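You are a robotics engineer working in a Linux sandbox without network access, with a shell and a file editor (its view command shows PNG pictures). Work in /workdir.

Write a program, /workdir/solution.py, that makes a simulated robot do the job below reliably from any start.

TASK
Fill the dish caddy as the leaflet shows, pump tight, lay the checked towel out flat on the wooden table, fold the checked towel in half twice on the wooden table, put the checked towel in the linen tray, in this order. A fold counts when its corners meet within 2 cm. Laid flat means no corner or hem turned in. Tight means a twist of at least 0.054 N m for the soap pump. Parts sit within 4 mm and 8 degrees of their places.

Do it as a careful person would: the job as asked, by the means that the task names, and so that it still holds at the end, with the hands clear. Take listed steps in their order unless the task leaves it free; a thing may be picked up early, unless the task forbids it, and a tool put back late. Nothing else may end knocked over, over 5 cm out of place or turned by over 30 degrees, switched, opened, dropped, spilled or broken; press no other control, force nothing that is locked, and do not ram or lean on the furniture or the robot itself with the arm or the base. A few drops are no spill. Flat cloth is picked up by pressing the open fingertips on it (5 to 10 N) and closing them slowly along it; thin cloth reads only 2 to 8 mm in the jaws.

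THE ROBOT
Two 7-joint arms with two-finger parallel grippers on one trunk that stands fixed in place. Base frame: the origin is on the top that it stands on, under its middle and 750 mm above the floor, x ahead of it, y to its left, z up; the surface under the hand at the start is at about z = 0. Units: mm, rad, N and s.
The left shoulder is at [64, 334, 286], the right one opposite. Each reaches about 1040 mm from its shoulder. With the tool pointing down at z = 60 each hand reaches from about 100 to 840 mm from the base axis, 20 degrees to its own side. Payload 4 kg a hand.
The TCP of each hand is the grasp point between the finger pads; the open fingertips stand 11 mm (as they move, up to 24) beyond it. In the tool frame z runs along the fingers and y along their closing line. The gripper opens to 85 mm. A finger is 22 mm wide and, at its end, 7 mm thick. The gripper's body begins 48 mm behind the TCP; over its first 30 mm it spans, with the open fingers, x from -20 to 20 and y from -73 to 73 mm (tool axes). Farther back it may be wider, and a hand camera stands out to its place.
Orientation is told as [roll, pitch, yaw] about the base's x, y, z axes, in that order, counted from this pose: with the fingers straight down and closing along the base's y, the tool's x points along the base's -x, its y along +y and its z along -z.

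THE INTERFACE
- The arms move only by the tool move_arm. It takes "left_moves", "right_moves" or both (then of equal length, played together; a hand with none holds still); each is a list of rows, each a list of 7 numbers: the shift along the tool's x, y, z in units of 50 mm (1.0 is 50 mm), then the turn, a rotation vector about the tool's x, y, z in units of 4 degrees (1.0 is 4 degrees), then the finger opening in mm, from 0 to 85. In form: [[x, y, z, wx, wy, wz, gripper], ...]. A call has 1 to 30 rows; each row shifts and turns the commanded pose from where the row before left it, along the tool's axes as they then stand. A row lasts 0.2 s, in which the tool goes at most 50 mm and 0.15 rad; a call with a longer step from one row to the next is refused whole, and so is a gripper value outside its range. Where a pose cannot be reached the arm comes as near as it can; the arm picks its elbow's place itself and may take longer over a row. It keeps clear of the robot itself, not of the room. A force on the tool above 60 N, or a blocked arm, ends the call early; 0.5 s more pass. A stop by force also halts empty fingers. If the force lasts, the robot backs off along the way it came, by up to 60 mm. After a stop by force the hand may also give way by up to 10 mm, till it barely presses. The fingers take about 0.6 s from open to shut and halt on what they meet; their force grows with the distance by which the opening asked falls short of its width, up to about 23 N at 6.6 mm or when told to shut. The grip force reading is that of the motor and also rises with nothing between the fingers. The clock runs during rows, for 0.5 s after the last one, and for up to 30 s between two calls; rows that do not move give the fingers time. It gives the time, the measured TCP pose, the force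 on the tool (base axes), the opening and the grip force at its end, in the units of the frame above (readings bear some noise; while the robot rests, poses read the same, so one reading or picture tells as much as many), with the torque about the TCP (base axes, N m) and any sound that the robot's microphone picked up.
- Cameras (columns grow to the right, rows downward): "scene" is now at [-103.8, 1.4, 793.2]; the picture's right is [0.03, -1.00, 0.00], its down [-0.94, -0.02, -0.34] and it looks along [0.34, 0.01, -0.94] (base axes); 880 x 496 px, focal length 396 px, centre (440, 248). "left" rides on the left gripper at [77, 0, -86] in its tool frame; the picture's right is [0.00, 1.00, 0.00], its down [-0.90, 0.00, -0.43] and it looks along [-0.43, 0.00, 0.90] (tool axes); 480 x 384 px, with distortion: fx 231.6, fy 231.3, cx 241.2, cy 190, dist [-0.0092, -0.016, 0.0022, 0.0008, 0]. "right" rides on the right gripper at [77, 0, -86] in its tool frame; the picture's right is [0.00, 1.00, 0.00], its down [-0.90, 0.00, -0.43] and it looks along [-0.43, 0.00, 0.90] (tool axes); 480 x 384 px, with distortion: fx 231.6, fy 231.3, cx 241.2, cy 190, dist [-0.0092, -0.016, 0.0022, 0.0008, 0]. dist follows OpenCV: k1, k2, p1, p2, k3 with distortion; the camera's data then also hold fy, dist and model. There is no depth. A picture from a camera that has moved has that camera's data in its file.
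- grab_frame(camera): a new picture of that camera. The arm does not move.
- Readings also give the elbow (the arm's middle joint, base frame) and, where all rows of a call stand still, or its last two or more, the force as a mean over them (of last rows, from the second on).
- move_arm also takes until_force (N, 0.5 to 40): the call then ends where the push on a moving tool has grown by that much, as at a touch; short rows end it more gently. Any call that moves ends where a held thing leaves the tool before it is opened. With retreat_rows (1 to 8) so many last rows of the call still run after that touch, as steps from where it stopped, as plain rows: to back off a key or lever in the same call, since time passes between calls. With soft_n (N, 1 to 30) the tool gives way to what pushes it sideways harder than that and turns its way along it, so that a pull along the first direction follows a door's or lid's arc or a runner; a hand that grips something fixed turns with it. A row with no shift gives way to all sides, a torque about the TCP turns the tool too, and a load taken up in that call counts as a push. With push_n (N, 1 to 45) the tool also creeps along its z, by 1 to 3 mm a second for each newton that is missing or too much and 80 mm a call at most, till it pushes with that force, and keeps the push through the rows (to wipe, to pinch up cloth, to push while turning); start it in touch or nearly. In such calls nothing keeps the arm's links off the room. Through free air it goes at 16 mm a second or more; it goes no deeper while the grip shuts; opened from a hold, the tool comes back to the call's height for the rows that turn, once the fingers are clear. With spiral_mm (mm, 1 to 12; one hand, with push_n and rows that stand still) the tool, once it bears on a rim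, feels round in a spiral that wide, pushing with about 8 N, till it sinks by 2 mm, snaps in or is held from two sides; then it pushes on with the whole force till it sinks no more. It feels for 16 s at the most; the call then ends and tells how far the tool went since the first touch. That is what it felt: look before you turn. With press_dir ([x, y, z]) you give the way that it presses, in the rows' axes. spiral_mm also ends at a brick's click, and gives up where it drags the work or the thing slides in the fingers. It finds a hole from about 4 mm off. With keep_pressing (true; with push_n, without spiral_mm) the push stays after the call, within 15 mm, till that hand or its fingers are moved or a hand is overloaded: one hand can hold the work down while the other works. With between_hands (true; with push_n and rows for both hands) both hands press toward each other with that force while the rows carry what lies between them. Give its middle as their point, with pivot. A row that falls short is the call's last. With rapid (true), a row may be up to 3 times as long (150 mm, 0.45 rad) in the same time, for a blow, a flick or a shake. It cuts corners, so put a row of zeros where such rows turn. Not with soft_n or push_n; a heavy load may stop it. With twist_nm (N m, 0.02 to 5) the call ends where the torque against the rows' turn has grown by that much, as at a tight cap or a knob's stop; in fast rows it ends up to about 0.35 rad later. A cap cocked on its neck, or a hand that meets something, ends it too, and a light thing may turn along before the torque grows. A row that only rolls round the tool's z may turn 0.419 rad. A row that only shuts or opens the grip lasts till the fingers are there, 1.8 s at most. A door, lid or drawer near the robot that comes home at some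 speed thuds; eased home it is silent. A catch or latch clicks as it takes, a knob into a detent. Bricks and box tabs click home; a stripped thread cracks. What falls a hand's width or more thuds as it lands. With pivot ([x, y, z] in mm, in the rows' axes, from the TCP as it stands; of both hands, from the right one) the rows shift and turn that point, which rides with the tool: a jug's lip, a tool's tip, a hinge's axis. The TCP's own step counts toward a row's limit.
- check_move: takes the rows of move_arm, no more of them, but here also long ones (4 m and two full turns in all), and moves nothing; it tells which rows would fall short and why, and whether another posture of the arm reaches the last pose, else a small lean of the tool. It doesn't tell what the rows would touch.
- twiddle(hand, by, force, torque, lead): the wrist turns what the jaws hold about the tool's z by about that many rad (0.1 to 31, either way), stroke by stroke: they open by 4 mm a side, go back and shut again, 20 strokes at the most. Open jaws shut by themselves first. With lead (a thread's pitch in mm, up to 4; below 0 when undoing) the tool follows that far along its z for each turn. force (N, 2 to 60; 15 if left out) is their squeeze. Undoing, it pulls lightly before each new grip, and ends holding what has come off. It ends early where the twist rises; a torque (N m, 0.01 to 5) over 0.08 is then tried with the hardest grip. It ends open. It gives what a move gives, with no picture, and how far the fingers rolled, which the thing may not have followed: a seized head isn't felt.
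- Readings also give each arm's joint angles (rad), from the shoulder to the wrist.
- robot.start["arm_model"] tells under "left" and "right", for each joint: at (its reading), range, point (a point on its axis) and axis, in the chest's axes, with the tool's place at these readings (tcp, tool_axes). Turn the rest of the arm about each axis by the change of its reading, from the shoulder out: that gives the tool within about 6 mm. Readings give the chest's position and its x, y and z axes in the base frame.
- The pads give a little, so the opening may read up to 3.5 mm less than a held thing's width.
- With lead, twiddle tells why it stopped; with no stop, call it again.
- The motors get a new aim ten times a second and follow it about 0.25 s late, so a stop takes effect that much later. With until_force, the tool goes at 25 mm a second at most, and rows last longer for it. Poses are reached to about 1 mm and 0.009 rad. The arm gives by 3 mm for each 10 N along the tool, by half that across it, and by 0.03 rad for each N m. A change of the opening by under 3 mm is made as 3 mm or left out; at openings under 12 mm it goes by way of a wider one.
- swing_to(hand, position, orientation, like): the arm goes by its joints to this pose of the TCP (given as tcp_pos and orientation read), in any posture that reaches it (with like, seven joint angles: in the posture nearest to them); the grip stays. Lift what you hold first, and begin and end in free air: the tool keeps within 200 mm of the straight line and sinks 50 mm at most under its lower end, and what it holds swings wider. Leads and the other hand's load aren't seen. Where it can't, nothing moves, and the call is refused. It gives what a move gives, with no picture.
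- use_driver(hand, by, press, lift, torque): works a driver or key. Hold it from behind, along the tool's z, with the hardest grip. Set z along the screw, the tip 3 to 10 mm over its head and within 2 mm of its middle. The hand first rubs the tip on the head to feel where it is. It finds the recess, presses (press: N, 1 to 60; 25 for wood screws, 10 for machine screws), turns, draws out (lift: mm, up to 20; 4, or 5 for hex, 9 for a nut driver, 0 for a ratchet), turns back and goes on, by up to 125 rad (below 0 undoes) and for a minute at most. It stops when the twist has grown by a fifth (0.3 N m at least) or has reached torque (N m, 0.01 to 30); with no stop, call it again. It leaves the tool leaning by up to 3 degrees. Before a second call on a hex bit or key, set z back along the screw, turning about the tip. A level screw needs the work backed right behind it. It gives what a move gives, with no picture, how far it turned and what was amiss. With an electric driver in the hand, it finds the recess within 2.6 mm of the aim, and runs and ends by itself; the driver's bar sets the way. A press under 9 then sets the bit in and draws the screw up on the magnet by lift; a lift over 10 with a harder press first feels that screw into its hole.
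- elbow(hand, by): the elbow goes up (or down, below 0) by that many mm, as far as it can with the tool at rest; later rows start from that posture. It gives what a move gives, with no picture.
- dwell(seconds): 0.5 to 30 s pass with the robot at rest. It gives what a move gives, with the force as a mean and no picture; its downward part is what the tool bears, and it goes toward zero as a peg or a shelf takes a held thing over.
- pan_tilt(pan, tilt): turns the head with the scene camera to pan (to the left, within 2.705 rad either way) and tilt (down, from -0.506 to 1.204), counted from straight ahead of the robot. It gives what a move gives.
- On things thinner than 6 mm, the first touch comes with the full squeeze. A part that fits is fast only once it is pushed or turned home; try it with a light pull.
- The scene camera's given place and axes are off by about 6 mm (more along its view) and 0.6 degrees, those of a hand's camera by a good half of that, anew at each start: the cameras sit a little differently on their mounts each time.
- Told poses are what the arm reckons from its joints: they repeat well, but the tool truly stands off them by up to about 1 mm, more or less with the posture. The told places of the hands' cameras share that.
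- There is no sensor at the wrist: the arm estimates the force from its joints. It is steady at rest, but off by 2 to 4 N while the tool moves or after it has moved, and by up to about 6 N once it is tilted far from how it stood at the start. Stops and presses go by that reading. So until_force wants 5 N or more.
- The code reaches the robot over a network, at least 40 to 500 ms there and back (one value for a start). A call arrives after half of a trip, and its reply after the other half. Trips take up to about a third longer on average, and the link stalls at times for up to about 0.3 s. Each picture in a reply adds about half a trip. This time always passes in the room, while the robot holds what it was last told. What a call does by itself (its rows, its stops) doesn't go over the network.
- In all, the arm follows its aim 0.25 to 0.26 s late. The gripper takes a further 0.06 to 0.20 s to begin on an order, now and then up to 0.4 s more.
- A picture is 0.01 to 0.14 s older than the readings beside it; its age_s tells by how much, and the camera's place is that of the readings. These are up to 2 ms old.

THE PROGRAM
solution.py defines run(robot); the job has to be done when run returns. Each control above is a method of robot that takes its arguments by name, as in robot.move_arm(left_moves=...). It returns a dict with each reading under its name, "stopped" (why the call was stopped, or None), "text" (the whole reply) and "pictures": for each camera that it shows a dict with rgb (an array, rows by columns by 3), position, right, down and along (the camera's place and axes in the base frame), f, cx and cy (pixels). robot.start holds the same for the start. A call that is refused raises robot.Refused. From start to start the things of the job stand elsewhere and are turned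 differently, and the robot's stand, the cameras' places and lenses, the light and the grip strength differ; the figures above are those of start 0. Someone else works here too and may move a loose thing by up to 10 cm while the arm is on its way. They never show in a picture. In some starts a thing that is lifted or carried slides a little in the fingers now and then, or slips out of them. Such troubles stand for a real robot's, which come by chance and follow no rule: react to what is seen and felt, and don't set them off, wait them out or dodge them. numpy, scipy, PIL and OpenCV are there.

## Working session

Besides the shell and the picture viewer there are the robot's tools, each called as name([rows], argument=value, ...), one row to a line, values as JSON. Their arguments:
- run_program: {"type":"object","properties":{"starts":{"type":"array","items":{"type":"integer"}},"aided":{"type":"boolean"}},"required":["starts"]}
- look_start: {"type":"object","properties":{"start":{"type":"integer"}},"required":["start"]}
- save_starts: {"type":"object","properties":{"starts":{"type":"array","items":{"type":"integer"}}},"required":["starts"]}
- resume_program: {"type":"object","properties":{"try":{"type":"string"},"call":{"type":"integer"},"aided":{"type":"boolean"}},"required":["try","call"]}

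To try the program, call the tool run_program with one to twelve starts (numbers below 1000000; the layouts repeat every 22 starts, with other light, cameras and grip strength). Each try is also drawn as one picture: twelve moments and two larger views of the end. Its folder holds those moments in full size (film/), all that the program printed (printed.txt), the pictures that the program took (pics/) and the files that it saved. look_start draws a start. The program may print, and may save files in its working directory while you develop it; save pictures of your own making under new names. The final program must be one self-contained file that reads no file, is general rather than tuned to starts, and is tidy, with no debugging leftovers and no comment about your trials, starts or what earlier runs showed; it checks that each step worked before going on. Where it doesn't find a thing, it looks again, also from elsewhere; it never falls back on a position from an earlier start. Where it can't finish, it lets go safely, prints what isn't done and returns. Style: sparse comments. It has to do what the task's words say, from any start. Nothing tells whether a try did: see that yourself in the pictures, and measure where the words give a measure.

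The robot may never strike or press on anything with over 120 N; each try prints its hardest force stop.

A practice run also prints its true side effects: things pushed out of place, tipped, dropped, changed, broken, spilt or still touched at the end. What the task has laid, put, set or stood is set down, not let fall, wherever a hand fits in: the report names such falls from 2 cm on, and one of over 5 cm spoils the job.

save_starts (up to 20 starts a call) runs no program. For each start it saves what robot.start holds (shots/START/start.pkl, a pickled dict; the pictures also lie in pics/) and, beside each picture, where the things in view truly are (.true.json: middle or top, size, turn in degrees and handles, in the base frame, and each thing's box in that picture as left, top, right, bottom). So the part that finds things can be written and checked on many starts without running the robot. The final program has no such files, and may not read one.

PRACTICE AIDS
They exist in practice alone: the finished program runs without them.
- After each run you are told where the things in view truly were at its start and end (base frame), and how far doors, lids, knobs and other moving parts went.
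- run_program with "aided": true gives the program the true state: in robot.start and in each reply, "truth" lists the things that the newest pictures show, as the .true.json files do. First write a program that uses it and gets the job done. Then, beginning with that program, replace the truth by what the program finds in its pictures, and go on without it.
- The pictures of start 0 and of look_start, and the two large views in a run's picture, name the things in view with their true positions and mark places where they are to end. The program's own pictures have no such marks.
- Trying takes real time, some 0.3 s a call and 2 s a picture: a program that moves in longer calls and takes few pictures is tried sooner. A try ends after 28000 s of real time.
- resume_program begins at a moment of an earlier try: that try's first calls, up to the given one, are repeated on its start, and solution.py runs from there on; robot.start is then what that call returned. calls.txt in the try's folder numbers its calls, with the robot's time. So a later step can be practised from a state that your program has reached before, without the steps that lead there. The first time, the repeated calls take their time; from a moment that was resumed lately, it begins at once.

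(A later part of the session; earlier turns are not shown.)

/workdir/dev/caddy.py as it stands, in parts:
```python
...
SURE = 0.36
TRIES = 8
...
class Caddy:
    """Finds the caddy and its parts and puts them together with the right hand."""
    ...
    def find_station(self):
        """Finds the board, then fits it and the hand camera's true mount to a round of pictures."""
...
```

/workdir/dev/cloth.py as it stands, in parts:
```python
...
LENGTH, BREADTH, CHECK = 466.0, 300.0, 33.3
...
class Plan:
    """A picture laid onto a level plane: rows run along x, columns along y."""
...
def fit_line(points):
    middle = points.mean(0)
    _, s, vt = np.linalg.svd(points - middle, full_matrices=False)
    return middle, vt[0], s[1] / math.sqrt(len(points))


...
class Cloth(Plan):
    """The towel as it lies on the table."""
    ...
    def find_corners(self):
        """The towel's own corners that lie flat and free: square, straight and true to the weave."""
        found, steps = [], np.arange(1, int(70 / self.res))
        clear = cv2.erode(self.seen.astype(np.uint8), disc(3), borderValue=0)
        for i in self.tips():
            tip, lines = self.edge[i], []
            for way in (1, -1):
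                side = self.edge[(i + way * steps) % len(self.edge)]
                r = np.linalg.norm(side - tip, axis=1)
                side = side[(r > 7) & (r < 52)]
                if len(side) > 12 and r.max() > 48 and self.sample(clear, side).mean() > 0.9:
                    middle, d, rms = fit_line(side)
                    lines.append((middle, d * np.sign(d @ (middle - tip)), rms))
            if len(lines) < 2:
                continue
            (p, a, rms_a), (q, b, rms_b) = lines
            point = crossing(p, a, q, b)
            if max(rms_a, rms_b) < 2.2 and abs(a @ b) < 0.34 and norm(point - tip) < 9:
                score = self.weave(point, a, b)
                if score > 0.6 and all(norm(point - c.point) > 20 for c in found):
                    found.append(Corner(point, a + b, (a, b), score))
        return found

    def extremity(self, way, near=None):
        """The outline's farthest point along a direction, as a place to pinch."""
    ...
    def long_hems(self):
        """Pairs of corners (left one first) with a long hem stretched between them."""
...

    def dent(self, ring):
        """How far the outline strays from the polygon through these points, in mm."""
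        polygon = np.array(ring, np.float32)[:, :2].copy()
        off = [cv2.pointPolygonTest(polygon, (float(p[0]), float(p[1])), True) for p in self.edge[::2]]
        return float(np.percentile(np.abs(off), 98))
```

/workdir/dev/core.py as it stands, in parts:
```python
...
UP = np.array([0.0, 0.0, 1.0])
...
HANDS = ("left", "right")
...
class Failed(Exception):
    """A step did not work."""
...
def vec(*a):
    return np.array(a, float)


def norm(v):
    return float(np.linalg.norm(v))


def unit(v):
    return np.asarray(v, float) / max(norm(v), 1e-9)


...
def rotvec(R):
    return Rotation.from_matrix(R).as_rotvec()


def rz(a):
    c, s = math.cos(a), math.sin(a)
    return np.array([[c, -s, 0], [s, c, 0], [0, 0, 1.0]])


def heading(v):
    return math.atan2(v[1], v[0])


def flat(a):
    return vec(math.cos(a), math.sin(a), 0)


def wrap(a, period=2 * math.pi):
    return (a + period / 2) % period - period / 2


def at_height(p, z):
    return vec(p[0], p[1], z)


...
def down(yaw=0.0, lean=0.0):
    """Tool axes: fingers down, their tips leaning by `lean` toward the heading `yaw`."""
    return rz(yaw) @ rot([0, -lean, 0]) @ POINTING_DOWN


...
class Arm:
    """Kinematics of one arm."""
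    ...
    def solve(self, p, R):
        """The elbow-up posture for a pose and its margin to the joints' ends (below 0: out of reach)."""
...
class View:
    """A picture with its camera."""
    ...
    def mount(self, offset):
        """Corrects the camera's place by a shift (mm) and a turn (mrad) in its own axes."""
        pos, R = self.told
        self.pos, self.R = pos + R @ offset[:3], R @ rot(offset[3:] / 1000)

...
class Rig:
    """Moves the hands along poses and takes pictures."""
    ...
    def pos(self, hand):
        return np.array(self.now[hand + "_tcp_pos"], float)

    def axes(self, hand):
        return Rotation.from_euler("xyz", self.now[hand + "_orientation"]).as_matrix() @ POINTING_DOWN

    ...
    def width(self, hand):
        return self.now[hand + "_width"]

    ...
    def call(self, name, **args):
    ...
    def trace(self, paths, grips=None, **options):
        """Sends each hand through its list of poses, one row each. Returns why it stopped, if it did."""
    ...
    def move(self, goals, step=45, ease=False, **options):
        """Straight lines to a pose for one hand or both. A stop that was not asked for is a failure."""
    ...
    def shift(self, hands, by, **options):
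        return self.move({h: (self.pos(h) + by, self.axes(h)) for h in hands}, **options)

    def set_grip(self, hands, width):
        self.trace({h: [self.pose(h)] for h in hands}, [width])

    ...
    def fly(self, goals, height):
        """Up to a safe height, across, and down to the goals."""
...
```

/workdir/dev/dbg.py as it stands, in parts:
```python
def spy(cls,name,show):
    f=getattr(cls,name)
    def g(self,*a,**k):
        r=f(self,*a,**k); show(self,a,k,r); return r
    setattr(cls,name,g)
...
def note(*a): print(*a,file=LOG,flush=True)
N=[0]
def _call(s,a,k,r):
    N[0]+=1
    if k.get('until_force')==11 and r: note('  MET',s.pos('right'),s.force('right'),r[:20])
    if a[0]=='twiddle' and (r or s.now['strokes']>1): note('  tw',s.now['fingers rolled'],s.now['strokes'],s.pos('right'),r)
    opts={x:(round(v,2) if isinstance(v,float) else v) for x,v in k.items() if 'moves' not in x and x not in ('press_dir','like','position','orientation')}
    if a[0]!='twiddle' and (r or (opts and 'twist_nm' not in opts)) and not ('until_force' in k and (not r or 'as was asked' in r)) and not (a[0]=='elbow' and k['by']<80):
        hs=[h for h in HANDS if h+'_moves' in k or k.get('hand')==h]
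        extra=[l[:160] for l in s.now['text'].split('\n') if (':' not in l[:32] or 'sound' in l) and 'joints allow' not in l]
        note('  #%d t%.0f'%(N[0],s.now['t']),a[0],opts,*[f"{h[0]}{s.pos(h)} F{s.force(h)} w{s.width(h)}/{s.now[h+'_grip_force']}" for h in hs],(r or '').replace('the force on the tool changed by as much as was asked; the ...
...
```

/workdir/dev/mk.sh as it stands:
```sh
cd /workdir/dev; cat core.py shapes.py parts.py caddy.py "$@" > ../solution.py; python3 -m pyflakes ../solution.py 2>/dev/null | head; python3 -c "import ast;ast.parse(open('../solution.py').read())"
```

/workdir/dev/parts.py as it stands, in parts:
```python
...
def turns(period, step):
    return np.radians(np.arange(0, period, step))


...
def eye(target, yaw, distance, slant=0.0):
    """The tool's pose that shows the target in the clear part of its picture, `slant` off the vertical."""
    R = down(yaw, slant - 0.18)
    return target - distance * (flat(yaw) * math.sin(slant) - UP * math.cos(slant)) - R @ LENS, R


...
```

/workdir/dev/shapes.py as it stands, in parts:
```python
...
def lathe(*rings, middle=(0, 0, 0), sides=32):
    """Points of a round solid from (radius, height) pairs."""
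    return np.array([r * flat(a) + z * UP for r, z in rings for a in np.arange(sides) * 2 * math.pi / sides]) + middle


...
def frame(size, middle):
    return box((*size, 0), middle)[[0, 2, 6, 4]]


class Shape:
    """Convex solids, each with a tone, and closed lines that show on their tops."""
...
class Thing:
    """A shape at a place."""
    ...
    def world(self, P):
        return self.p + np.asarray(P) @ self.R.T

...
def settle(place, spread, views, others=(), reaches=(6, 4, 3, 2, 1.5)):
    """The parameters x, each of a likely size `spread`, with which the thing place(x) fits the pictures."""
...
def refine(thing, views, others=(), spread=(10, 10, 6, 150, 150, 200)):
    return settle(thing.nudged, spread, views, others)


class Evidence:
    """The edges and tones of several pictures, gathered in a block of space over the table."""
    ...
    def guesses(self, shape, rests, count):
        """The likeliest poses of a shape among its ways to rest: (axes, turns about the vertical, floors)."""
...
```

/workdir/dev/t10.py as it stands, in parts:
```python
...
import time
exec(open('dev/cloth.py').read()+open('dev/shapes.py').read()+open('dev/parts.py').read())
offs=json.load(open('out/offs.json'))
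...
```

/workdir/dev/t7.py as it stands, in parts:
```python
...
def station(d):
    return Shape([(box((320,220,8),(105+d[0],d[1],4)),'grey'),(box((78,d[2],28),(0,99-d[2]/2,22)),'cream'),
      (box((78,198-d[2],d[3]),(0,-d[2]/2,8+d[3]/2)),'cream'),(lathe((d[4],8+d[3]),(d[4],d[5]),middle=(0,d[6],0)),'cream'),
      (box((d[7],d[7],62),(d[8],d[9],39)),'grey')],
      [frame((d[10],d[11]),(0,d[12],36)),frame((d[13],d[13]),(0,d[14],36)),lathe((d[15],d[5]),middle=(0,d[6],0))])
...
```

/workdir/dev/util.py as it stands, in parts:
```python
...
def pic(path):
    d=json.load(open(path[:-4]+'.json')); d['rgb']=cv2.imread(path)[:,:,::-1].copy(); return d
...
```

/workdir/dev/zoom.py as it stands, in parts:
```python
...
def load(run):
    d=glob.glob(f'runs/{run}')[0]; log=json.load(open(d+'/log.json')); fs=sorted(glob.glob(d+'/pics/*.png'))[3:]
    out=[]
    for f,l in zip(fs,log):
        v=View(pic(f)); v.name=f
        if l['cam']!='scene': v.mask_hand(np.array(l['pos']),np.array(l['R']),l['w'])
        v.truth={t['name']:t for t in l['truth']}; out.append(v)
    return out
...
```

View /workdir/out/a.png

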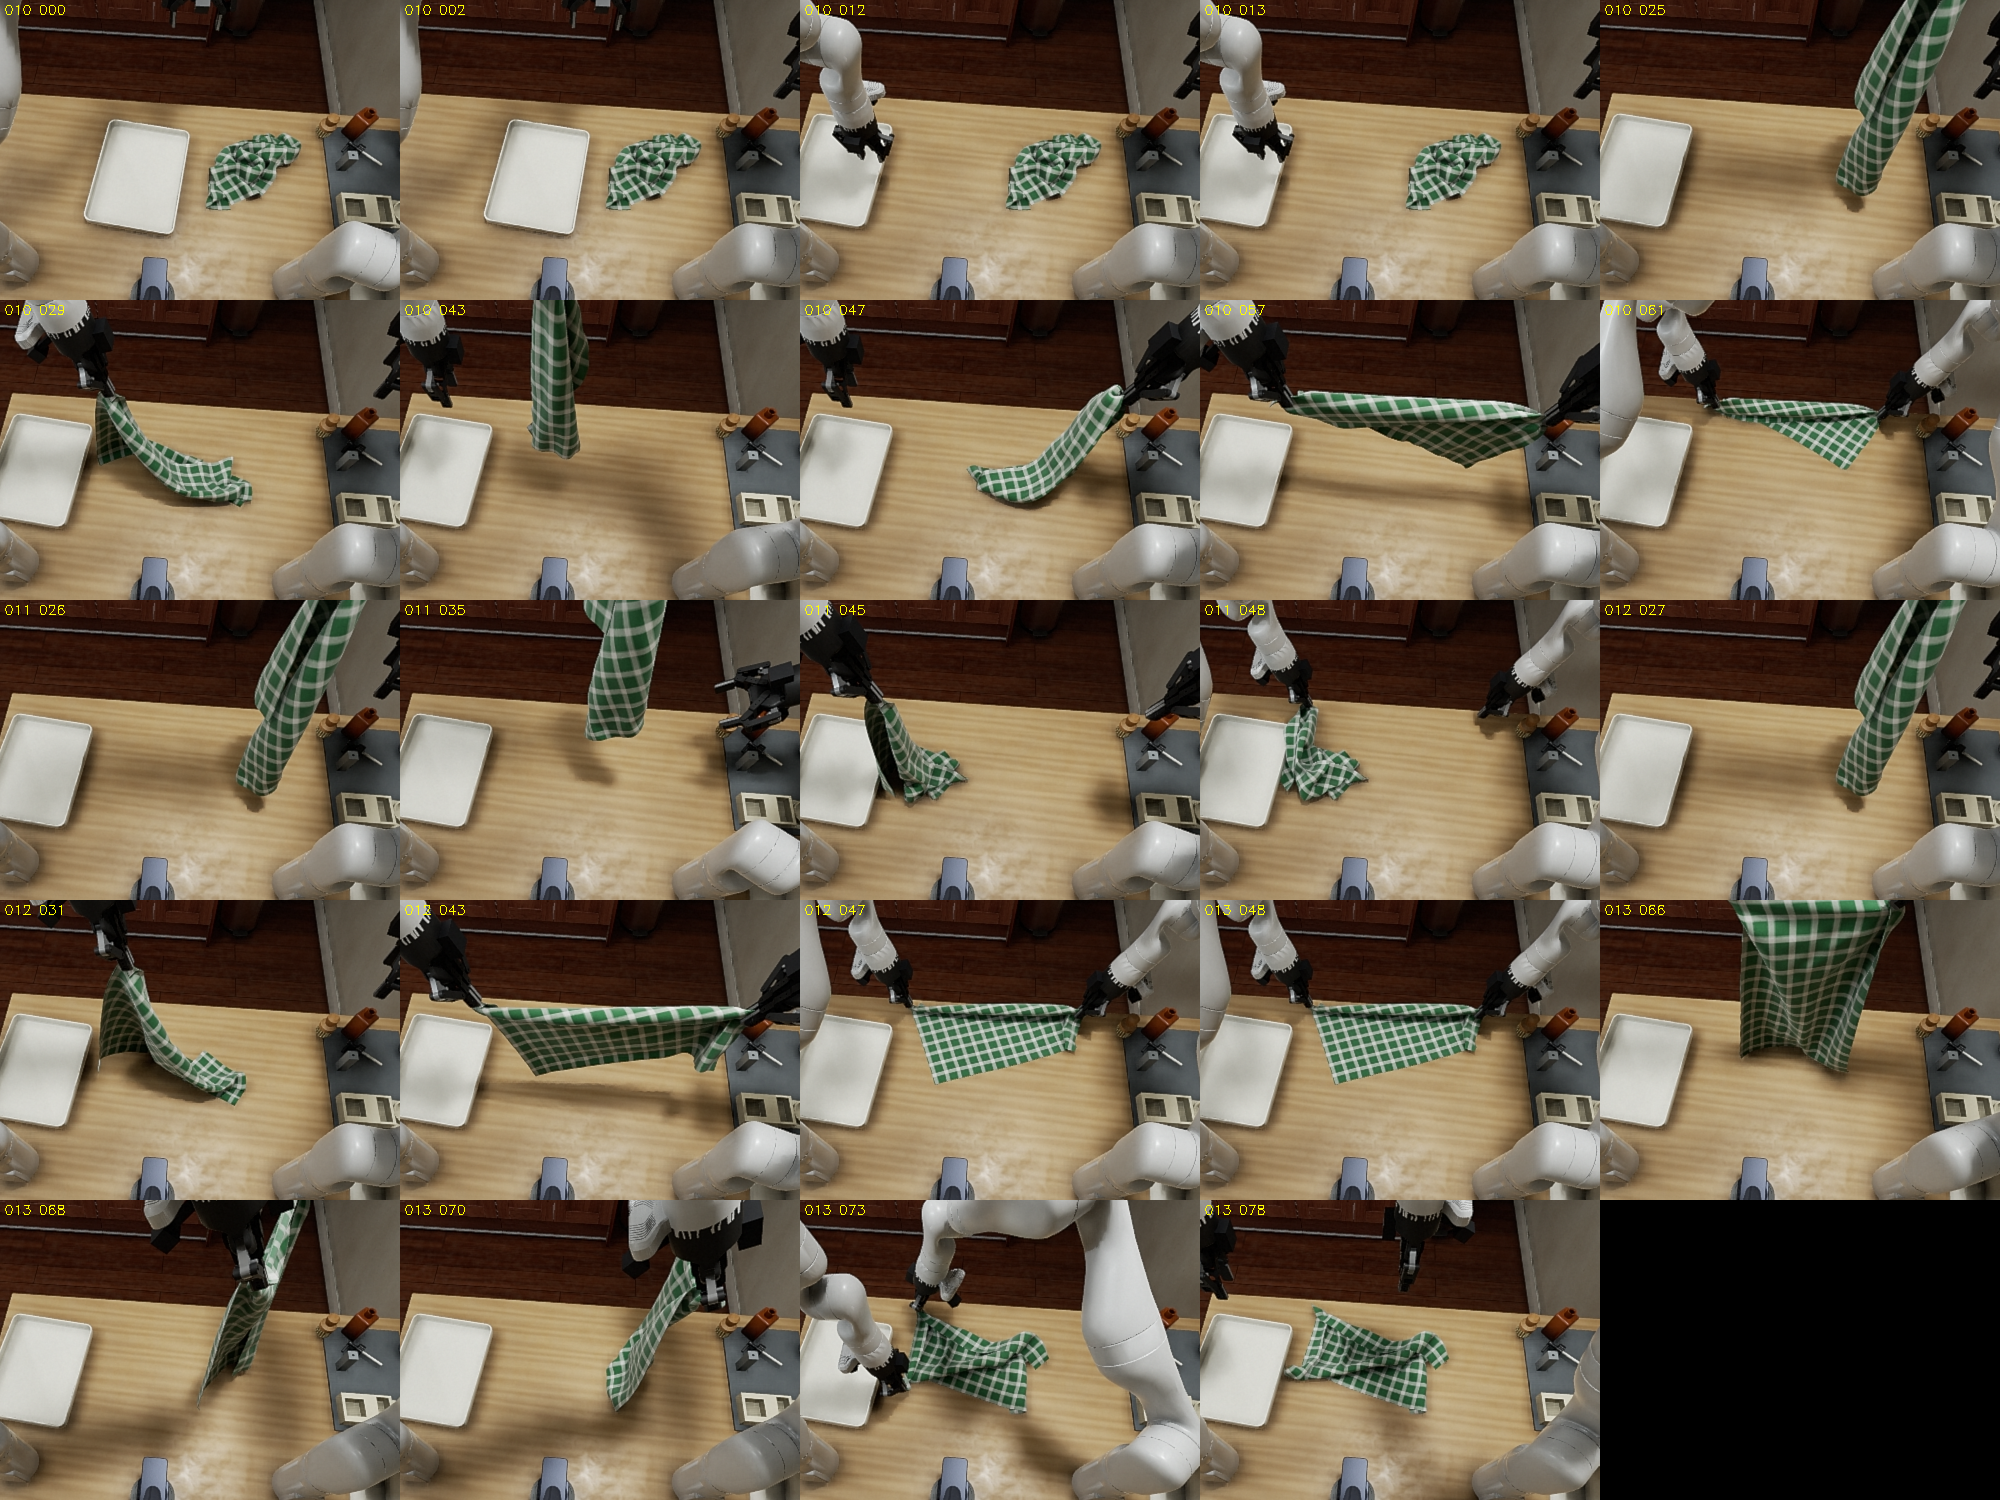

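```bash
cd /workdir; cat dev/util.py; python3 - <<'E'
import json,cv2,numpy as np
for s in range(22):
    t={x['name']:x for x in json.load(open(f'shots/{s}/pics/000_scene.true.json'))['things']}
    print(s,t['wooden table']['top'],t['wooden table']['yaw'],t['linen tray']['centre'][:2],t['linen tray']['yaw'],t['checked towel']['centre'][:2],[k for k in t if k not in ('wooden table','linen tray','checked towel','towel tray','drip cup','palm brush','dish sponge','soap flask','soap pump','caddy board','dish caddy')])
ims=[cv2.resize(cv2.imread(f'shots/{s}/pics/000_scene.png')[40:400,160:680],None,fx=.62,fy=.62,interpolation=cv2.INTER_AREA) for s in (1,2,3,4,5,6,11,16,19,21,25,33)]
a=np.vstack([np.hstack(ims[i:i+4]) for i in range(0,12,4)])
b=np.hstack([cv2.imread('runs/010_start9/pics/005_left.png'),cv2.imread('shots/0/pics/000_left.png')])
b=np.pad(b,((0,0),(0,a.shape[1]-b.shape[1]),(0,0)))
cv2.imwrite('out/a.png',np.vstack([a,b]))
E
```

```text
import sys,pickle,json,glob,os; sys.path.insert(0,'/workdir/dev')
import numpy as np, cv2
def pic(path):
    d=json.load(open(path[:-4]+'.json')); d['rgb']=cv2.imread(path)[:,:,::-1].copy(); return d
def save(name,im): cv2.imwrite('/workdir/out/'+name+'.png',np.ascontiguousarray(im[:,:,::-1]) if im.ndim==3 else im)
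def grid(ims,cols):
    H=max(i.shape[0] for i in ims);W=max(i.shape[1] for i in ims)
    ims=[np.pad(i,((0,H-i.shape[0]),(0,W-i.shape[1]),(0,0))) for i in ims]
    while len(ims)%cols: ims.append(ims[0]*0)
    return np.vstack([np.hstack(ims[i:i+cols]) for i in range(0,len(ims),cols)])
0 [165.0, -230.0, 0.0] -90.0 [382.0, 102.0] 89.0 [363.0, -236.0] []
1 [165.0, -230.0, 0.0] -90.0 [357.0, 117.0] 93.0 [367.0, -182.0] ['caddy leaflet']
2 [165.0, -230.0, 0.0] -90.0 [385.0, 113.0] 93.0 [348.0, -212.0] []
3 [165.0, -230.0, 0.0] -90.0 [306.0, 130.0] 64.0 [300.0, -263.0] ['caddy leaflet']
4 [165.0, -230.0, 0.0] -90.0 [298.0, 77.0] 98.0 [265.0, -244.0] ['caddy leaflet']
5 [165.0, -230.0, 0.0] -90.0 [348.0, 69.0] 97.0 [288.0, -255.0] []
6 [165.0, -230.0, 0.0] -90.0 [353.0, 126.0] 87.0 [294.0, -237.0] []
7 [165.0, -230.0, 0.0] -90.0 [317.0, 117.0] 115.0 [275.0, -228.0] []
8 [165.0, -230.0, 0.0] -90.0 [337.0, 163.0] 90.0 [293.0, -249.0] []
9 [165.0, -230.0, 0.0] -90.0 [318.0, 59.0] 84.0 [378.0, -246.0] []
10 [165.0, -230.0, 0.0] -90.0 [342.0, 55.0] 92.0 [293.0, -211.0] ['caddy leaflet']
11 [165.0, -180.0, 0.0] -90.0 [301.0, 183.0] 98.0 [279.0, -154.0] ['caddy leaflet']
12 [165.0, -230.0, 0.0] -90.0 [353.0, 107.0] 108.0 [353.0, -195.0] []
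13 [165.0, -230.0, 0.0] -90.0 [335.0, 101.0] 94.0 [254.0, -257.0] ['caddy leaflet']
14 [165.0, -230.0, 0.0] -90.0 [321.0, 143.0] 74.0 [340.0, -213.0] []
15 [165.0, -230.0, 0.0] -90.0 [342.0, 159.0] 89.0 [337.0, -186.0] []
16 [165.0, -180.0, 0.0] -90.0 [298.0, 118.0] 89.0 [364.0, -156.0] []
17 [165.0, -230.0, 0.0] -90.0 [315.0, 63.0] 91.0 [277.0, -191.0] ['caddy leaflet']
18 [165.0, -230.0, 0.0] -90.0 [339.0, 113.0] 88.0 [284.0, -217.0] []
19 [165.0, -230.0, 0.0] -90.0 [370.0, 95.0] 81.0 [243.0, -218.0] ['caddy leaflet']
20 [165.0, -230.0, 0.0] -90.0 [301.0, 169.0] 84.0 [305.0, -192.0] []
21 [165.0, -230.0, 0.0] -90.0 [308.0, 145.0] 73.0 [370.0, -204.0] []
```

View /workdir/out/a.png

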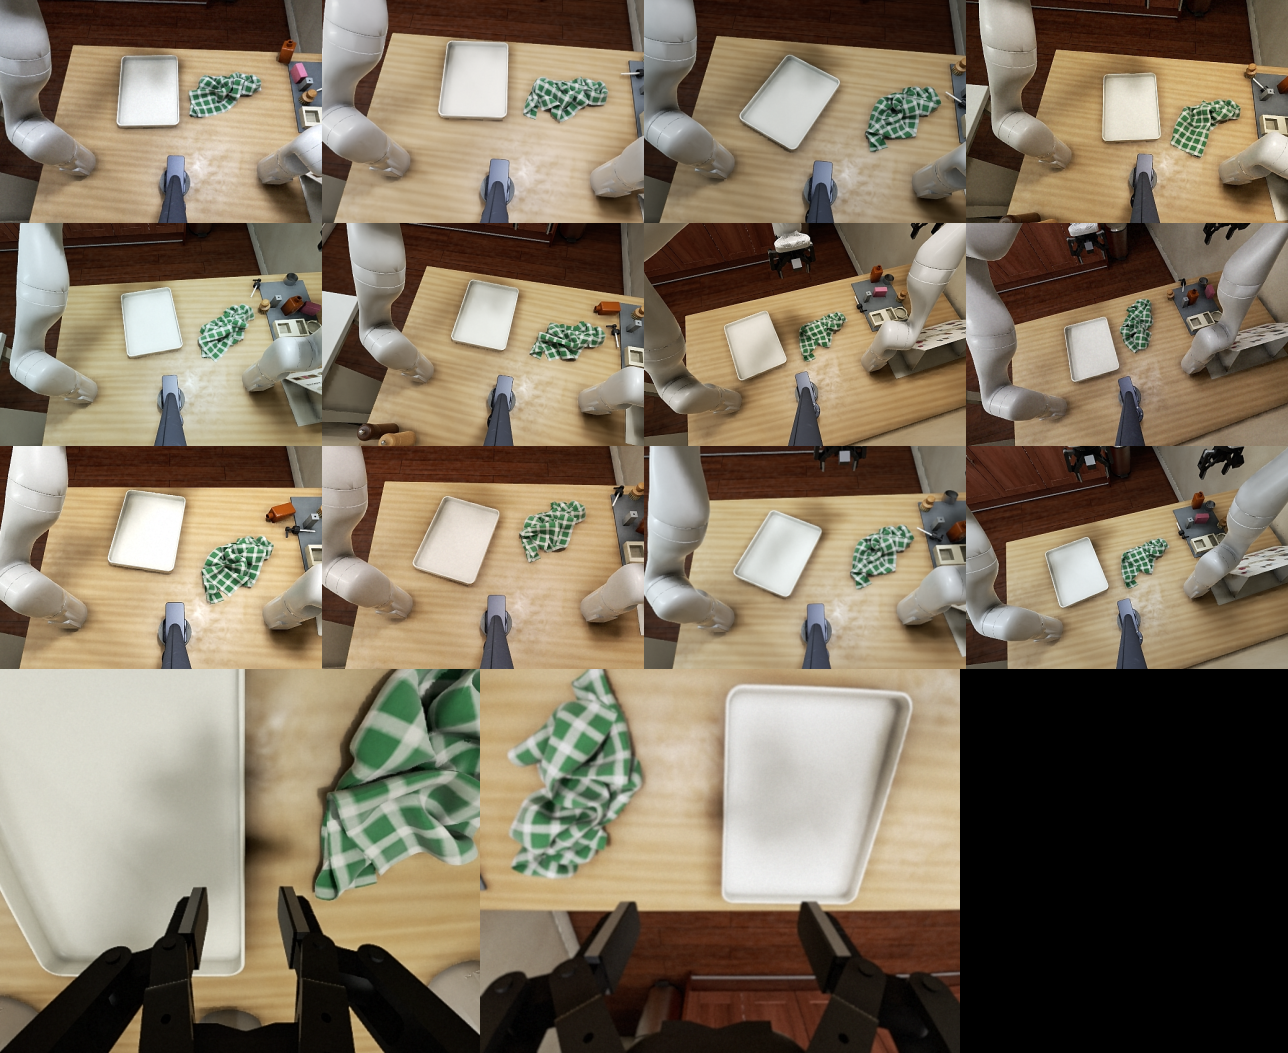

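```bash
cd /workdir; cat > dev/t18.py <<'E'
from util import *
exec(open('/workdir/dev/core.py').read()+open('/workdir/dev/shapes.py').read())
def slab(size, radius):
    return np.vstack([lathe((radius, 0), (radius, size[2]), middle=c, sides=24) for c in frame(vec(*size[:2]) - 2 * radius, (0, 0, 0))])
TRAY=Shape([(slab((310,230,28),18),"grey")],spacing=8)
import time
for s in range(40):
    t={x['name']:x for x in json.load(open(f'/workdir/shots/{s}/pics/000_scene.true.json'))['things']}['linen tray']
    v=View(pic(f'/workdir/shots/{s}/pics/000_scene.png')); t0=time.time()
    g=Evidence([v],(60,-300),(600,520),TRAY.tones,5,32).guesses(TRAY,[(np.eye(3),turns(180,4) if 0 else np.radians(np.arange(0,180,4)),[0])],3)
    r=[refine(x,[v],spread=(15,15,.01,.01,.01,80)) for x in g]; b=max(r,key=lambda t:t.score)
    print(s,(b.p[:2]-t['centre'][:2]).round(),round(math.degrees(wrap(heading(b.R[:,1])-math.radians(t['yaw']),math.pi)),1),[round(x.score,2) for x in r],round(time.time()-t0,1))
E
cd dev; OMP_NUM_THREADS=1 python3 t18.py
```

```text
0 [-11.  -7.] -0.7 [0.48, 0.48, 0.37] 0.2
1 [5. 2.] 0.4 [0.77, 0.77, 0.54] 0.2
2 [6. 7.] -0.1 [0.56, 0.46, 0.4] 0.2
3 [-5.  3.] -0.4 [0.57, 0.56, 0.25] 0.2
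4 [ 3. -0.] -0.6 [0.74, 0.74, 0.53] 0.2
5 [11. -1.] -0.4 [0.53, 0.53, 0.31] 0.2
6 [20.  6.] 0.1 [0.64, 0.65, 0.44] 0.2
7 [  9. -10.] -0.1 [0.71, 0.71, 0.3] 0.2
8 [-8. -1.] 0.8 [0.78, 0.78, 0.52] 0.2
9 [3. 6.] -0.3 [0.69, 0.69, 0.34] 0.2
10 [10. -2.] 0.3 [0.64, 0.64, 0.42] 0.2
11 [12. -1.] -0.0 [0.84, 0.84, 0.49] 0.2
12 [-2.  6.] 0.4 [0.8, 0.8, 0.56] 0.2
13 [-19. -10.] -1.2 [0.59, 0.6, 0.36] 0.2
14 [18.  4.] -0.0 [0.56, 0.56, 0.31] 0.2
15 [-3.  9.] 0.2 [0.76, 0.76, 0.49] 0.2
16 [-14.  -5.] -0.4 [0.65, 0.65, 0.58] 0.2
17 [-5. -2.] -0.1 [0.64, 0.64, 0.38] 0.1
18 [-4. -3.] -0.7 [0.79, 0.79, 0.5] 0.1
19 [13. -7.] -0.8 [0.64, 0.64, 0.39] 0.2
20 [ 4. -6.] 0.0 [0.75, 0.75, 0.37] 0.1
21 [ 3. -2.] -0.2 [0.57, 0.57, 0.32] 0.1
22 [-10.   1.] -0.3 [0.74, 0.74, 0.51] 0.1
23 [-7. -2.] 0.3 [0.67, 0.66, 0.39] 0.1
24 [  0. -16.] -0.3 [0.46, 0.46, 0.28] 0.1
25 [-8.  2.] 0.4 [0.57, 0.57, 0.32] 0.1
26 [ -0. -10.] -0.9 [0.63, 0.62, 0.41] 0.1
27 [-8. -0.] -0.4 [0.72, 0.72, 0.36] 0.1
28 [14.  9.] -0.4 [0.68, 0.68, 0.46] 0.1
29 [5. 3.] -0.0 [0.54, 0.54, 0.31] 0.1
30 [ 1. 11.] 0.4 [0.77, 0.77, 0.52] 0.1
31 [ 5. 12.] -0.5 [0.74, 0.74, 0.32] 0.1
32 [2. 0.] -0.3 [0.67, 0.67, 0.4] 0.1
33 [-5.  4.] -0.1 [0.77, 0.77, 0.32] 0.1
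34 [-0. -8.] -0.1 [0.69, 0.7, 0.32] 0.1
35 [-9. -6.] -0.2 [0.77, 0.77, 0.43] 0.1
36 [ 2. 11.] 0.3 [0.62, 0.61, 0.51] 0.1
37 [5. 3.] 0.1 [0.76, 0.76, 0.47] 0.1
38 [6. 4.] -0.3 [0.74, 0.74, 0.57] 0.1
39 [-11. -15.] -0.7 [0.76, 0.76, 0.43] 0.1
```

```bash
cd /workdir; python3 - <<'E'
import re
s=open('dev/cloth.py').read()
s=s.replace("if score > 0.6 and all","if score > 0.68 and all")
s=s.replace('''    def dent(self, ring):''','''    def hem_from(self, corner, way):
        """The far end of the straight piece of outline that leaves a corner along one of its hems."""
        start = np.argmin(np.linalg.norm(self.edge - corner.point, axis=1))
        walk = np.roll(self.edge, -start, 0) - corner.point
        walk = walk if walk[20] @ way > walk[-20] @ way else walk[::-1]
        end = 30
        while end < len(walk) // 2:
            middle, d, _ = fit_line(walk[:end])
            if np.abs(np.cross(walk[:end + 5] - middle, d)[:, 2]).max() > 7:
                break
            end += 5
        return corner.point + walk[end - 1]

    def dent(self, ring):''')
open('dev/cloth.py','w').write(s)
E
cat > dev/towel.py <<'E'


# ---------------------------------------------------------------- the tray

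TRAY = Shape([(np.vstack([lathe((18, 0), (18, 28), middle=c, sides=24) for c in frame((274, 194), (0, 0, 0))]), "grey")],
             spacing=8)
RIM = vec(0, -113, 32)
LEVEL = (15, 15, 0.01, 0.01, 0.01, 80)


def reaching(arm, p, yaw):
    """Tool axes for a point: fingers down, leaning toward or from the shoulder no more than it takes."""
    out = heading(p - arm.point[0])
    for lean in sorted(np.arange(-0.7, 1.3, 0.05), key=abs):
        q, margin = arm.solve(p, down(out, lean) @ rz(math.pi))
        if margin > 0.06 and q[3] > 0.55:
            return down(out, lean) @ rz(out - yaw)
    raise Failed("a place is out of reach")


def either_way(arm, *stops):
    """Half a turn more or none, whichever keeps the wrist farther from its end at these (point, yaw)."""
    return max((0, math.pi), key=lambda turn: min(abs(wrap(yaw + turn - heading(p - arm.point[0]))) for p, yaw in stops))


class Tray:
    """Finds the linen tray and slides it by its rim with the left hand."""

    def __init__(self, rig):
        self.rig, self.home = rig, None

    def find(self):
        rig = self.rig
        for y in (-150, -60, 300):
            rig.fly({"right": (vec(380, -420, 300), down(1.57))}, 250)
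            rig.fly({"left": (vec(520, y, 330), reaching(rig.arm["left"], vec(520, y, 330), -2.5))}, 250)
            view = rig.look("scene")
            guesses = Evidence([view], (60, -350), (620, 560), TRAY.tones, 5, 32).guesses(
                TRAY, [(np.eye(3), turns(180, 4) - math.pi / 2, [0])], 3)
            tray = max((refine(guess, [view], spread=LEVEL) for guess in guesses), key=lambda t: t.score)
            if tray.score > SURE:
                return tray, view
        raise Failed("the linen tray was not found")

    def true_scene_camera(self):
        """Measures the tray with the right hand's camera, and corrects the scene camera's mount by it."""
        rig, views = self.rig, []
        tray, view = self.find()
        rig.fly({"left": (vec(330, 420, 330), down(-1.57))}, 250)
        for yaw, slant in ((1.5, 0.3), (2.1, 0.4)):
            p, R = eye(tray.p, yaw, 370, slant)
            rig.fly({"right": (p, R)}, 200)
            views.append(rig.look("right"))
        true = settle(tray.nudged, LEVEL, views, reaches=(16, 12, 8, 6, 4, 3, 2, 1.5))

        def place(x):
            rig.offset["scene"] = x
            view.mount(x)
            return true

        if true.score < SURE or settle(place, (6, 6, 8, 10, 10, 10), [view], reaches=(12, 9, 6, 4, 3, 2, 1.5)).score < SURE:
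            rig.offset["scene"] = np.zeros(6)
            raise Failed("the linen tray is not where it was")

    def slide(self, goal):
        rig, hand = self.rig, "left"
        for _ in range(TRIES):
            tray, _ = self.find()
            if norm(tray.p - goal.p) < 15 and norm(rotvec(tray.R.T @ goal.R)) < 0.1:
                return
            start, end = ((t.world(RIM), down(heading(-t.R[:, 0]))) for t in (tray, goal))
            try:
                rig.grip[hand] = 40.0
                rig.fly({hand: (start[0] + 45 * UP, start[1])}, 130)
                if not rig.move({hand: start}, step=12, until_force=10):
                    rig.trace({hand: [start] * 5}, [30, 20, 10, 0, 0])
                    if 2 < rig.width(hand) < 7:
                        self.home = self.home or tray
                        rig.move({hand: (end[0] + 2 * UP, end[1])}, step=25, ease=True)
            except Failed as why:
                print(f"linen tray: {why}")
            rig.set_grip([hand], 30)
            rig.shift([hand], 70 * UP)
        raise Failed("the linen tray could not be moved")


# ---------------------------------------------------------------- handling the towel

TOUCH = 30.0


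class Towel:
    """Lays the towel out, folds it and puts it away."""

    def __init__(self, rig, middle):
        self.rig, self.middle, self.tray = rig, middle, Tray(rig)
        self.brink = None
        self.random = np.random.default_rng(0)

    def pose(self, hand, p, yaw):
        return p, reaching(self.rig.arm[hand], p, yaw)

    def park(self):
        rig = self.rig
        rig.fly({hand: (vec(380, self.middle + side * 310, 300), down(-side * 1.57))
                 for hand, side in zip(HANDS, (1, -1))}, 150)

    def see(self):
        return Cloth(self.rig.look("scene"), (100, self.middle - 390), (self.brink + 20, self.middle + 310))

    def find_brink(self):
        """Where the table ends, far from the robot."""
        plan = Plan(self.rig.look("scene"), (450, self.middle - 250), (700, self.middle + 250), 2, 0)
        fall = np.diff(np.log(cv2.GaussianBlur(plan.rgb, (0, 0), 1).mean(2) + 8), axis=0)
        self.brink = float(plan.points[np.argmin(np.median(fall, axis=1)), 0, 0]) + 1

    def can_pinch(self, hand, point):
        return 228 < norm(at_height(point - self.rig.arm[hand].point[0], 0)) < 700 and point[0] < self.brink - 15

    def pinch(self, spots, opening=38):
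        """Presses the open fingertips on the cloth at (point, yaw) and closes them along it."""
        rig = self.rig
        rig.grip.update({hand: opening for hand in spots})
        rig.fly({h: self.pose(h, at_height(p, 100), yaw) for h, (p, yaw) in spots.items()}, 140)
        rig.move({h: self.pose(h, at_height(p, TOUCH), yaw) for h, (p, yaw) in spots.items()}, step=25)
        for widths in ([opening] * 4, [*np.linspace(opening, 0, 6)[1:], 0, 0]):
            rig.trace({h: [rig.pose(h)] * len(widths) for h in spots}, widths, push_n=8)
        rig.shift(spots, 20 * UP, step=12)
        if any(rig.width(hand) < 1 for hand in spots):
            raise Failed("the pinch missed the cloth")

    def release(self, hands, opening=45):
        rig = self.rig
        rig.trace({h: [rig.pose(h)] * 4 for h in hands}, [15, 30, opening, opening])
        rig.shift(hands, 70 * UP, step=25)

    def trail(self, hand):
        """Lifts the towel clear by one hand and draws it out across the table."""
        rig, side = self.rig, 1 if hand == "left" else -1
        rig.move({hand: self.pose(hand, at_height(rig.pos(hand), 280), heading(-rig.axes(hand)[:, 0]))})
        rig.move({hand: self.pose(hand, vec(420, self.middle + side * 230, 570), -side * 2.2)}, ease=True)
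        rig.move({hand: self.pose(hand, vec(420, self.middle - side * 270, 40), -side * 2.2)}, step=35)
        self.release([hand])

    def draw_out(self, cloth):
        """A first or fresh start: hangs the towel from a corner or a tip."""
        ways = [flat(a) for a in self.random.uniform(0, 2 * math.pi, 6)]
        tips = sorted(map(cloth.extremity, ways), key=lambda c: -norm(c.point - cloth.centre))
        for tip, hand in itertools.product(cloth.corners + tips, HANDS[::-1]):
            point, yaw = tip.point + 28 * tip.inward, heading(tip.inward)
            if self.can_pinch(hand, point):
                self.pinch({hand: (point, yaw + either_way(self.rig.arm[hand], (point, yaw)))}, 42)
                return self.trail(hand)
        raise Failed("the towel is out of reach")

    def pairs(self, cloth):
        """Two places to hold the towel by, the most promising first: along a long hem if one shows."""
        def by_corner(corner, toward):
            along, across = sorted(corner.hems, key=lambda hem: -hem @ (toward - corner.point))
            return corner.point + 20 * along + 30 * across, heading(along)

        def by_tip(tip, toward):
            way = unit(tip.inward + unit(toward - tip.point))
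            return tip.point + 28 * way, heading(way)

        for a, b in cloth.long_hems():
            yield "hem", by_corner(a, b.point), by_corner(b, a.point)
        hems = [(c, cloth.hem_from(c, c.hems[k]), c.hems[1 - k]) for c in cloth.corners for k in (0, 1)]
        for corner, end, across in sorted(hems, key=lambda h: -norm(h[1] - h[0].point)):
            way = unit(end - corner.point)
            if norm(end - corner.point) > BREADTH + 35:
                yield "part hem", by_corner(corner, end), (end - 45 * way + 30 * across, heading(way))
        for corner, i in itertools.product(cloth.corners, cloth.tips()):
            span = cloth.edge[i] - corner.point
            if -70 < norm(span) - LENGTH < 25 and max(hem @ unit(span) for hem in corner.hems) > 0.96:
                tip = cloth.extremity(unit(span), cloth.edge[i])
                yield "corner tip", by_corner(corner, tip.point), by_tip(tip, corner.point)
        hull = cloth.edge[spatial.ConvexHull(cloth.edge[:, :2]).vertices]
        a, b = max(itertools.combinations(hull, 2), key=lambda pair: norm(pair[0] - pair[1]))
        if norm(a - b) > 380:
            yield "ends", by_tip(cloth.extremity(a - b), b), by_tip(cloth.extremity(b - a), a)

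    def spread(self, spots):
        """Hangs the towel from two places beyond the table's edge, and draws it back over the edge."""
        rig = self.rig
        span = spots["left"][0] - spots["right"][0]
        turn, half = math.pi / 2 - heading(span), norm(span) / 2 - 3
        sides = dict(zip(HANDS, (half, -half)))
        for hand, (p, yaw) in spots.items():
            goals = [(vec(x, self.middle + sides[hand], 0), yaw + turn) for x in (250, self.brink)]
            spots[hand] = p, yaw + either_way(rig.arm[hand], (p, yaw), *goals)

        def to(x, z, **options):
            rig.move({h: self.pose(h, vec(x, self.middle + sides[h], z), spots[h][1] + turn) for h in HANDS}, **options)

        self.pinch(spots)
        rig.move({h: self.pose(h, at_height(p, 300), yaw) for h, (p, yaw) in spots.items()})
        to(self.brink + 55, 300, ease=True)
        to(self.brink + 55, 110, step=35)
        x = self.brink - 240
        to(x, 45, step=25)
        while x > 200:
            over = self.see().edge[:, 0].max() - (self.brink - 18)
            if over < 4:
                break
            x -= 35 if over > 12 else over
            to(x, 45, step=20)
        to(x, TOUCH + 3)
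        self.release(HANDS)

    def is_flat(self, cloth):
        if len(cloth.corners) != 4:
            return False
        ring = sorted((c.point for c in cloth.corners), key=lambda p: heading(p - cloth.centre))
        sides = sorted(norm(a - b) for a, b in zip(ring, np.roll(ring, 1, 0)))
        return sides[0] > BREADTH - 12 and sides[2] > LENGTH - 15 and cloth.dent(ring) < 9

    def flatten(self):
        for _ in range(ROUNDS):
            self.park()
            cloth = self.see()
            if self.is_flat(cloth):
                return cloth
            try:
                for kind, *pair in self.pairs(cloth):
                    spots = dict(zip(HANDS, sorted(pair, key=lambda spot: -spot[0][1])))
                    if all(self.can_pinch(hand, p) for hand, (p, _) in spots.items()):
                        print(kind)
                        self.spread(spots)
                        break
                else:
                    print('draw out')
                    self.draw_out(cloth)
            except Failed as why:
                print(f"towel: {why}")
                self.recover()
        raise Failed("the towel could not be laid flat")

    def recover(self):
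        rig = self.rig
        holding = [hand for hand in HANDS if rig.grip[hand] == 0 and rig.width(hand) > 1]
        if holding and rig.pos(holding[0])[2] + rig.pos(holding[0])[0] * 0 > 60:
            other = HANDS[holding[0] == "left"]
            self.release([other])
            rig.fly({other: (vec(330, rig.arm[other].point[0][1] * 1.3, 330), rig.axes(other))}, 250)
            self.trail(holding[0])
        else:
            self.release(HANDS)
E
cat > dev/dbg2.py <<'E'

def tw(rig,tag):
    r=rig.robot.grab_frame(camera='scene'); N[0]+=1
    for t in r.get('truth',[]):
        if t['name']=='checked towel':
            c=np.array(t['own_corners']);note(tag,'#%d t%.0f'%(N[0],r['t']),c.astype(int).tolist(),'open',t['lies_open'],'top',t['top_z'],np.linalg.norm(c-np.roll(c,1,0),axis=1).round().astype(int)); return t
_look=Rig.look
def look(s,camera):
    g=s.robot.grab_frame
    def keep(**k):
        s.last=g(**k); return s.last
    s.robot.grab_frame=keep
    try: return _look(s,camera)
    finally: s.robot.grab_frame=g
try: Rig.look=look
except Exception: pass
def tru(rig,name):
    return next((t for t in getattr(rig,'last',{}).get('truth',[]) if t['name']==name),None)
def _see(s,a,k,r):
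    t=tru(s.rig,'checked towel')
    note('see #%d t%.0f'%(N[0],s.rig.last['t']),'area %.2f'%(r.area/LENGTH/BREADTH),[(c.point[:2].round().astype(int).tolist(),round(c.score,2)) for c in r.corners],
      *(('TRUE',np.array(t['own_corners']).astype(int).tolist(),t['lies_open'],t['top_z']) if t else ()))
spy(Towel,'see',_see)
spy(Towel,'pinch',lambda s,a,k,r:note('pinch #%d'%N[0],*[f"{h[0]}{p[:2]} y{math.degrees(y):.0f} w{s.rig.width(h)}/{s.rig.now[h+'_grip_force']}" for h,(p,y) in a[0].items()]))
spy(Towel,'find_brink',lambda s,a,k,r:note('brink',s.brink))
spy(Tray,'find',lambda s,a,k,r:note('tray #%d'%N[0],r[0].p,'%.1f s%.2f'%(math.degrees(heading(r[0].R[:,1])),r[0].score),*([tru(s.rig,'linen tray')[x] for x in ('centre','yaw')] if tru(s.rig,'linen tray') else ())))
spy(Tray,'true_scene_camera',lambda s,a,k,r:note('scene',s.rig.offset['scene'],'right',s.rig.offset['right']))
_print=print
def print(*a): note('>>',*a)
E
cat > dev/run_flat.py <<'E'
ROUNDS=5
def run(robot):
    rig=Rig(robot); rig.fly({'left':(vec(380,300,300),down(-1.57))},300)
    caddy=Caddy(rig); caddy.find_station()
    towel=Towel(rig,caddy.station.p[1]+515)
    try:
        rig.call('pan_tilt',pan=0,tilt=1.1)
        towel.tray.true_scene_camera()
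        towel.tray.slide(Thing(TRAY,(385,towel.middle+415,0)))
        towel.park(); towel.find_brink()
        towel.flatten()
        print('FLAT')
    except Failed as why: print('FAILED',why)
E
sed -i "s/if a\[0\]!='twiddle' and (r or (opts and 'twist_nm' not in opts))/if a[0]!='twiddle' and (r or (opts and 'twist_nm' not in opts and 'push_n' not in opts and 'pan' not in opts))/" dev/dbg.py
sh dev/mk.sh cloth.py towel.py dbg.py dbg2.py run_flat.py
cat > dev/t19.py <<'E'
from util import *
exec(''.join(open('/workdir/dev/'+f+'.py').read() for f in 'core shapes parts caddy cloth towel'.split()))
st=pickle.load(open('/workdir/shots/0/start.pkl','rb'))
arm={h:Arm(st['arm_model'][h],np.array(st['chest position'])) for h in HANDS}
for h,p,yaw in [('right',(420,-275,570),2.2),('right',(420,225,40),2.2),('left',(420,185,570),-2.2),('left',(420,-315,40),-2.2),('right',(620,-290,300),1.57),('right',(620,-200,300),1.57),('left',(620,100,300),-1.57),('left',(620,100,110),-1.57),('right',(200,-290,45),1.57),('right',(290,-330,30),1.57),('right',(300,-330,30),1.57),('right',(310,-330,100),1.57),('right',(300,-330,300),1.57),('left',(520,-150,330),-2.5),('left',(400,-250,30),-2.5)]:
    p=vec(*p);R=reaching(arm[h],p,yaw); print(h,p,round(math.degrees(math.acos(-R[2,2]))),R[:,2].round(2),round(heading(-R[:,0]),2),arm[h].solve(p,R)[1].__round__(2))
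for yaw,slant in ((1.5,.3),(2.1,.4)):
  for t in ((298,55),(385,183),(300,183)):
    p,R=eye(vec(*t,0),yaw,370,slant); print(p.round(),arm['right'].solve(p,R)[1])
E
cd dev; python3 t19.py
```

```text
right [ 420. -275.  570.] 11 [ 0.2   0.03 -0.98] 2.19 0.11
right [420. 225.  40.] 0 [ 0.  0. -1.] 2.2 0.59
left [420. 185. 570.] 11 [ 0.18 -0.07 -0.98] -2.2 0.09
left [ 420. -315.   40.] 9 [ 0.07 -0.13 -0.99] -2.2 0.37
right [ 620. -290.  300.] 0 [ 0.  0. -1.] 1.57 0.52
right [ 620. -200.  300.] 0 [ 0.  0. -1.] 1.57 0.49
left [620. 100. 300.] 0 [ 0. -0. -1.] -1.57 0.41
left [620. 100. 110.] 0 [ 0. -0. -1.] -1.57 0.85
right [ 200. -290.   45.] 23 [-0.37 -0.11 -0.92] 1.59 0.08
right [ 290. -330.   30.] 6 [-0.1  0.  -1. ] 1.57 0.07
right [ 300. -330.   30.] 6 [-0.1  0.  -1. ] 1.57 0.1
right [ 310. -330.  100.] 0 [ 0.  0. -1.] 1.57 0.11
right [ 300. -330.  300.] 0 [ 0.  0. -1.] 1.57 0.52
left [ 520. -150.  330.] 11 [ 0.14 -0.14 -0.98] -2.5 0.36
left [ 400. -250.   30.] 0 [ 0. -0. -1.] -2.5 0.53
[296.  32. 277.] 0.4883908648827018
[383. 160. 277.] 0.46984492817529766
[298. 160. 277.] 0.33467996446692316
[323.  12. 274.] 0.874159123354648
[410. 140. 274.] 0.6841634158307395
[325. 140. 274.] 0.8090993832876174
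```

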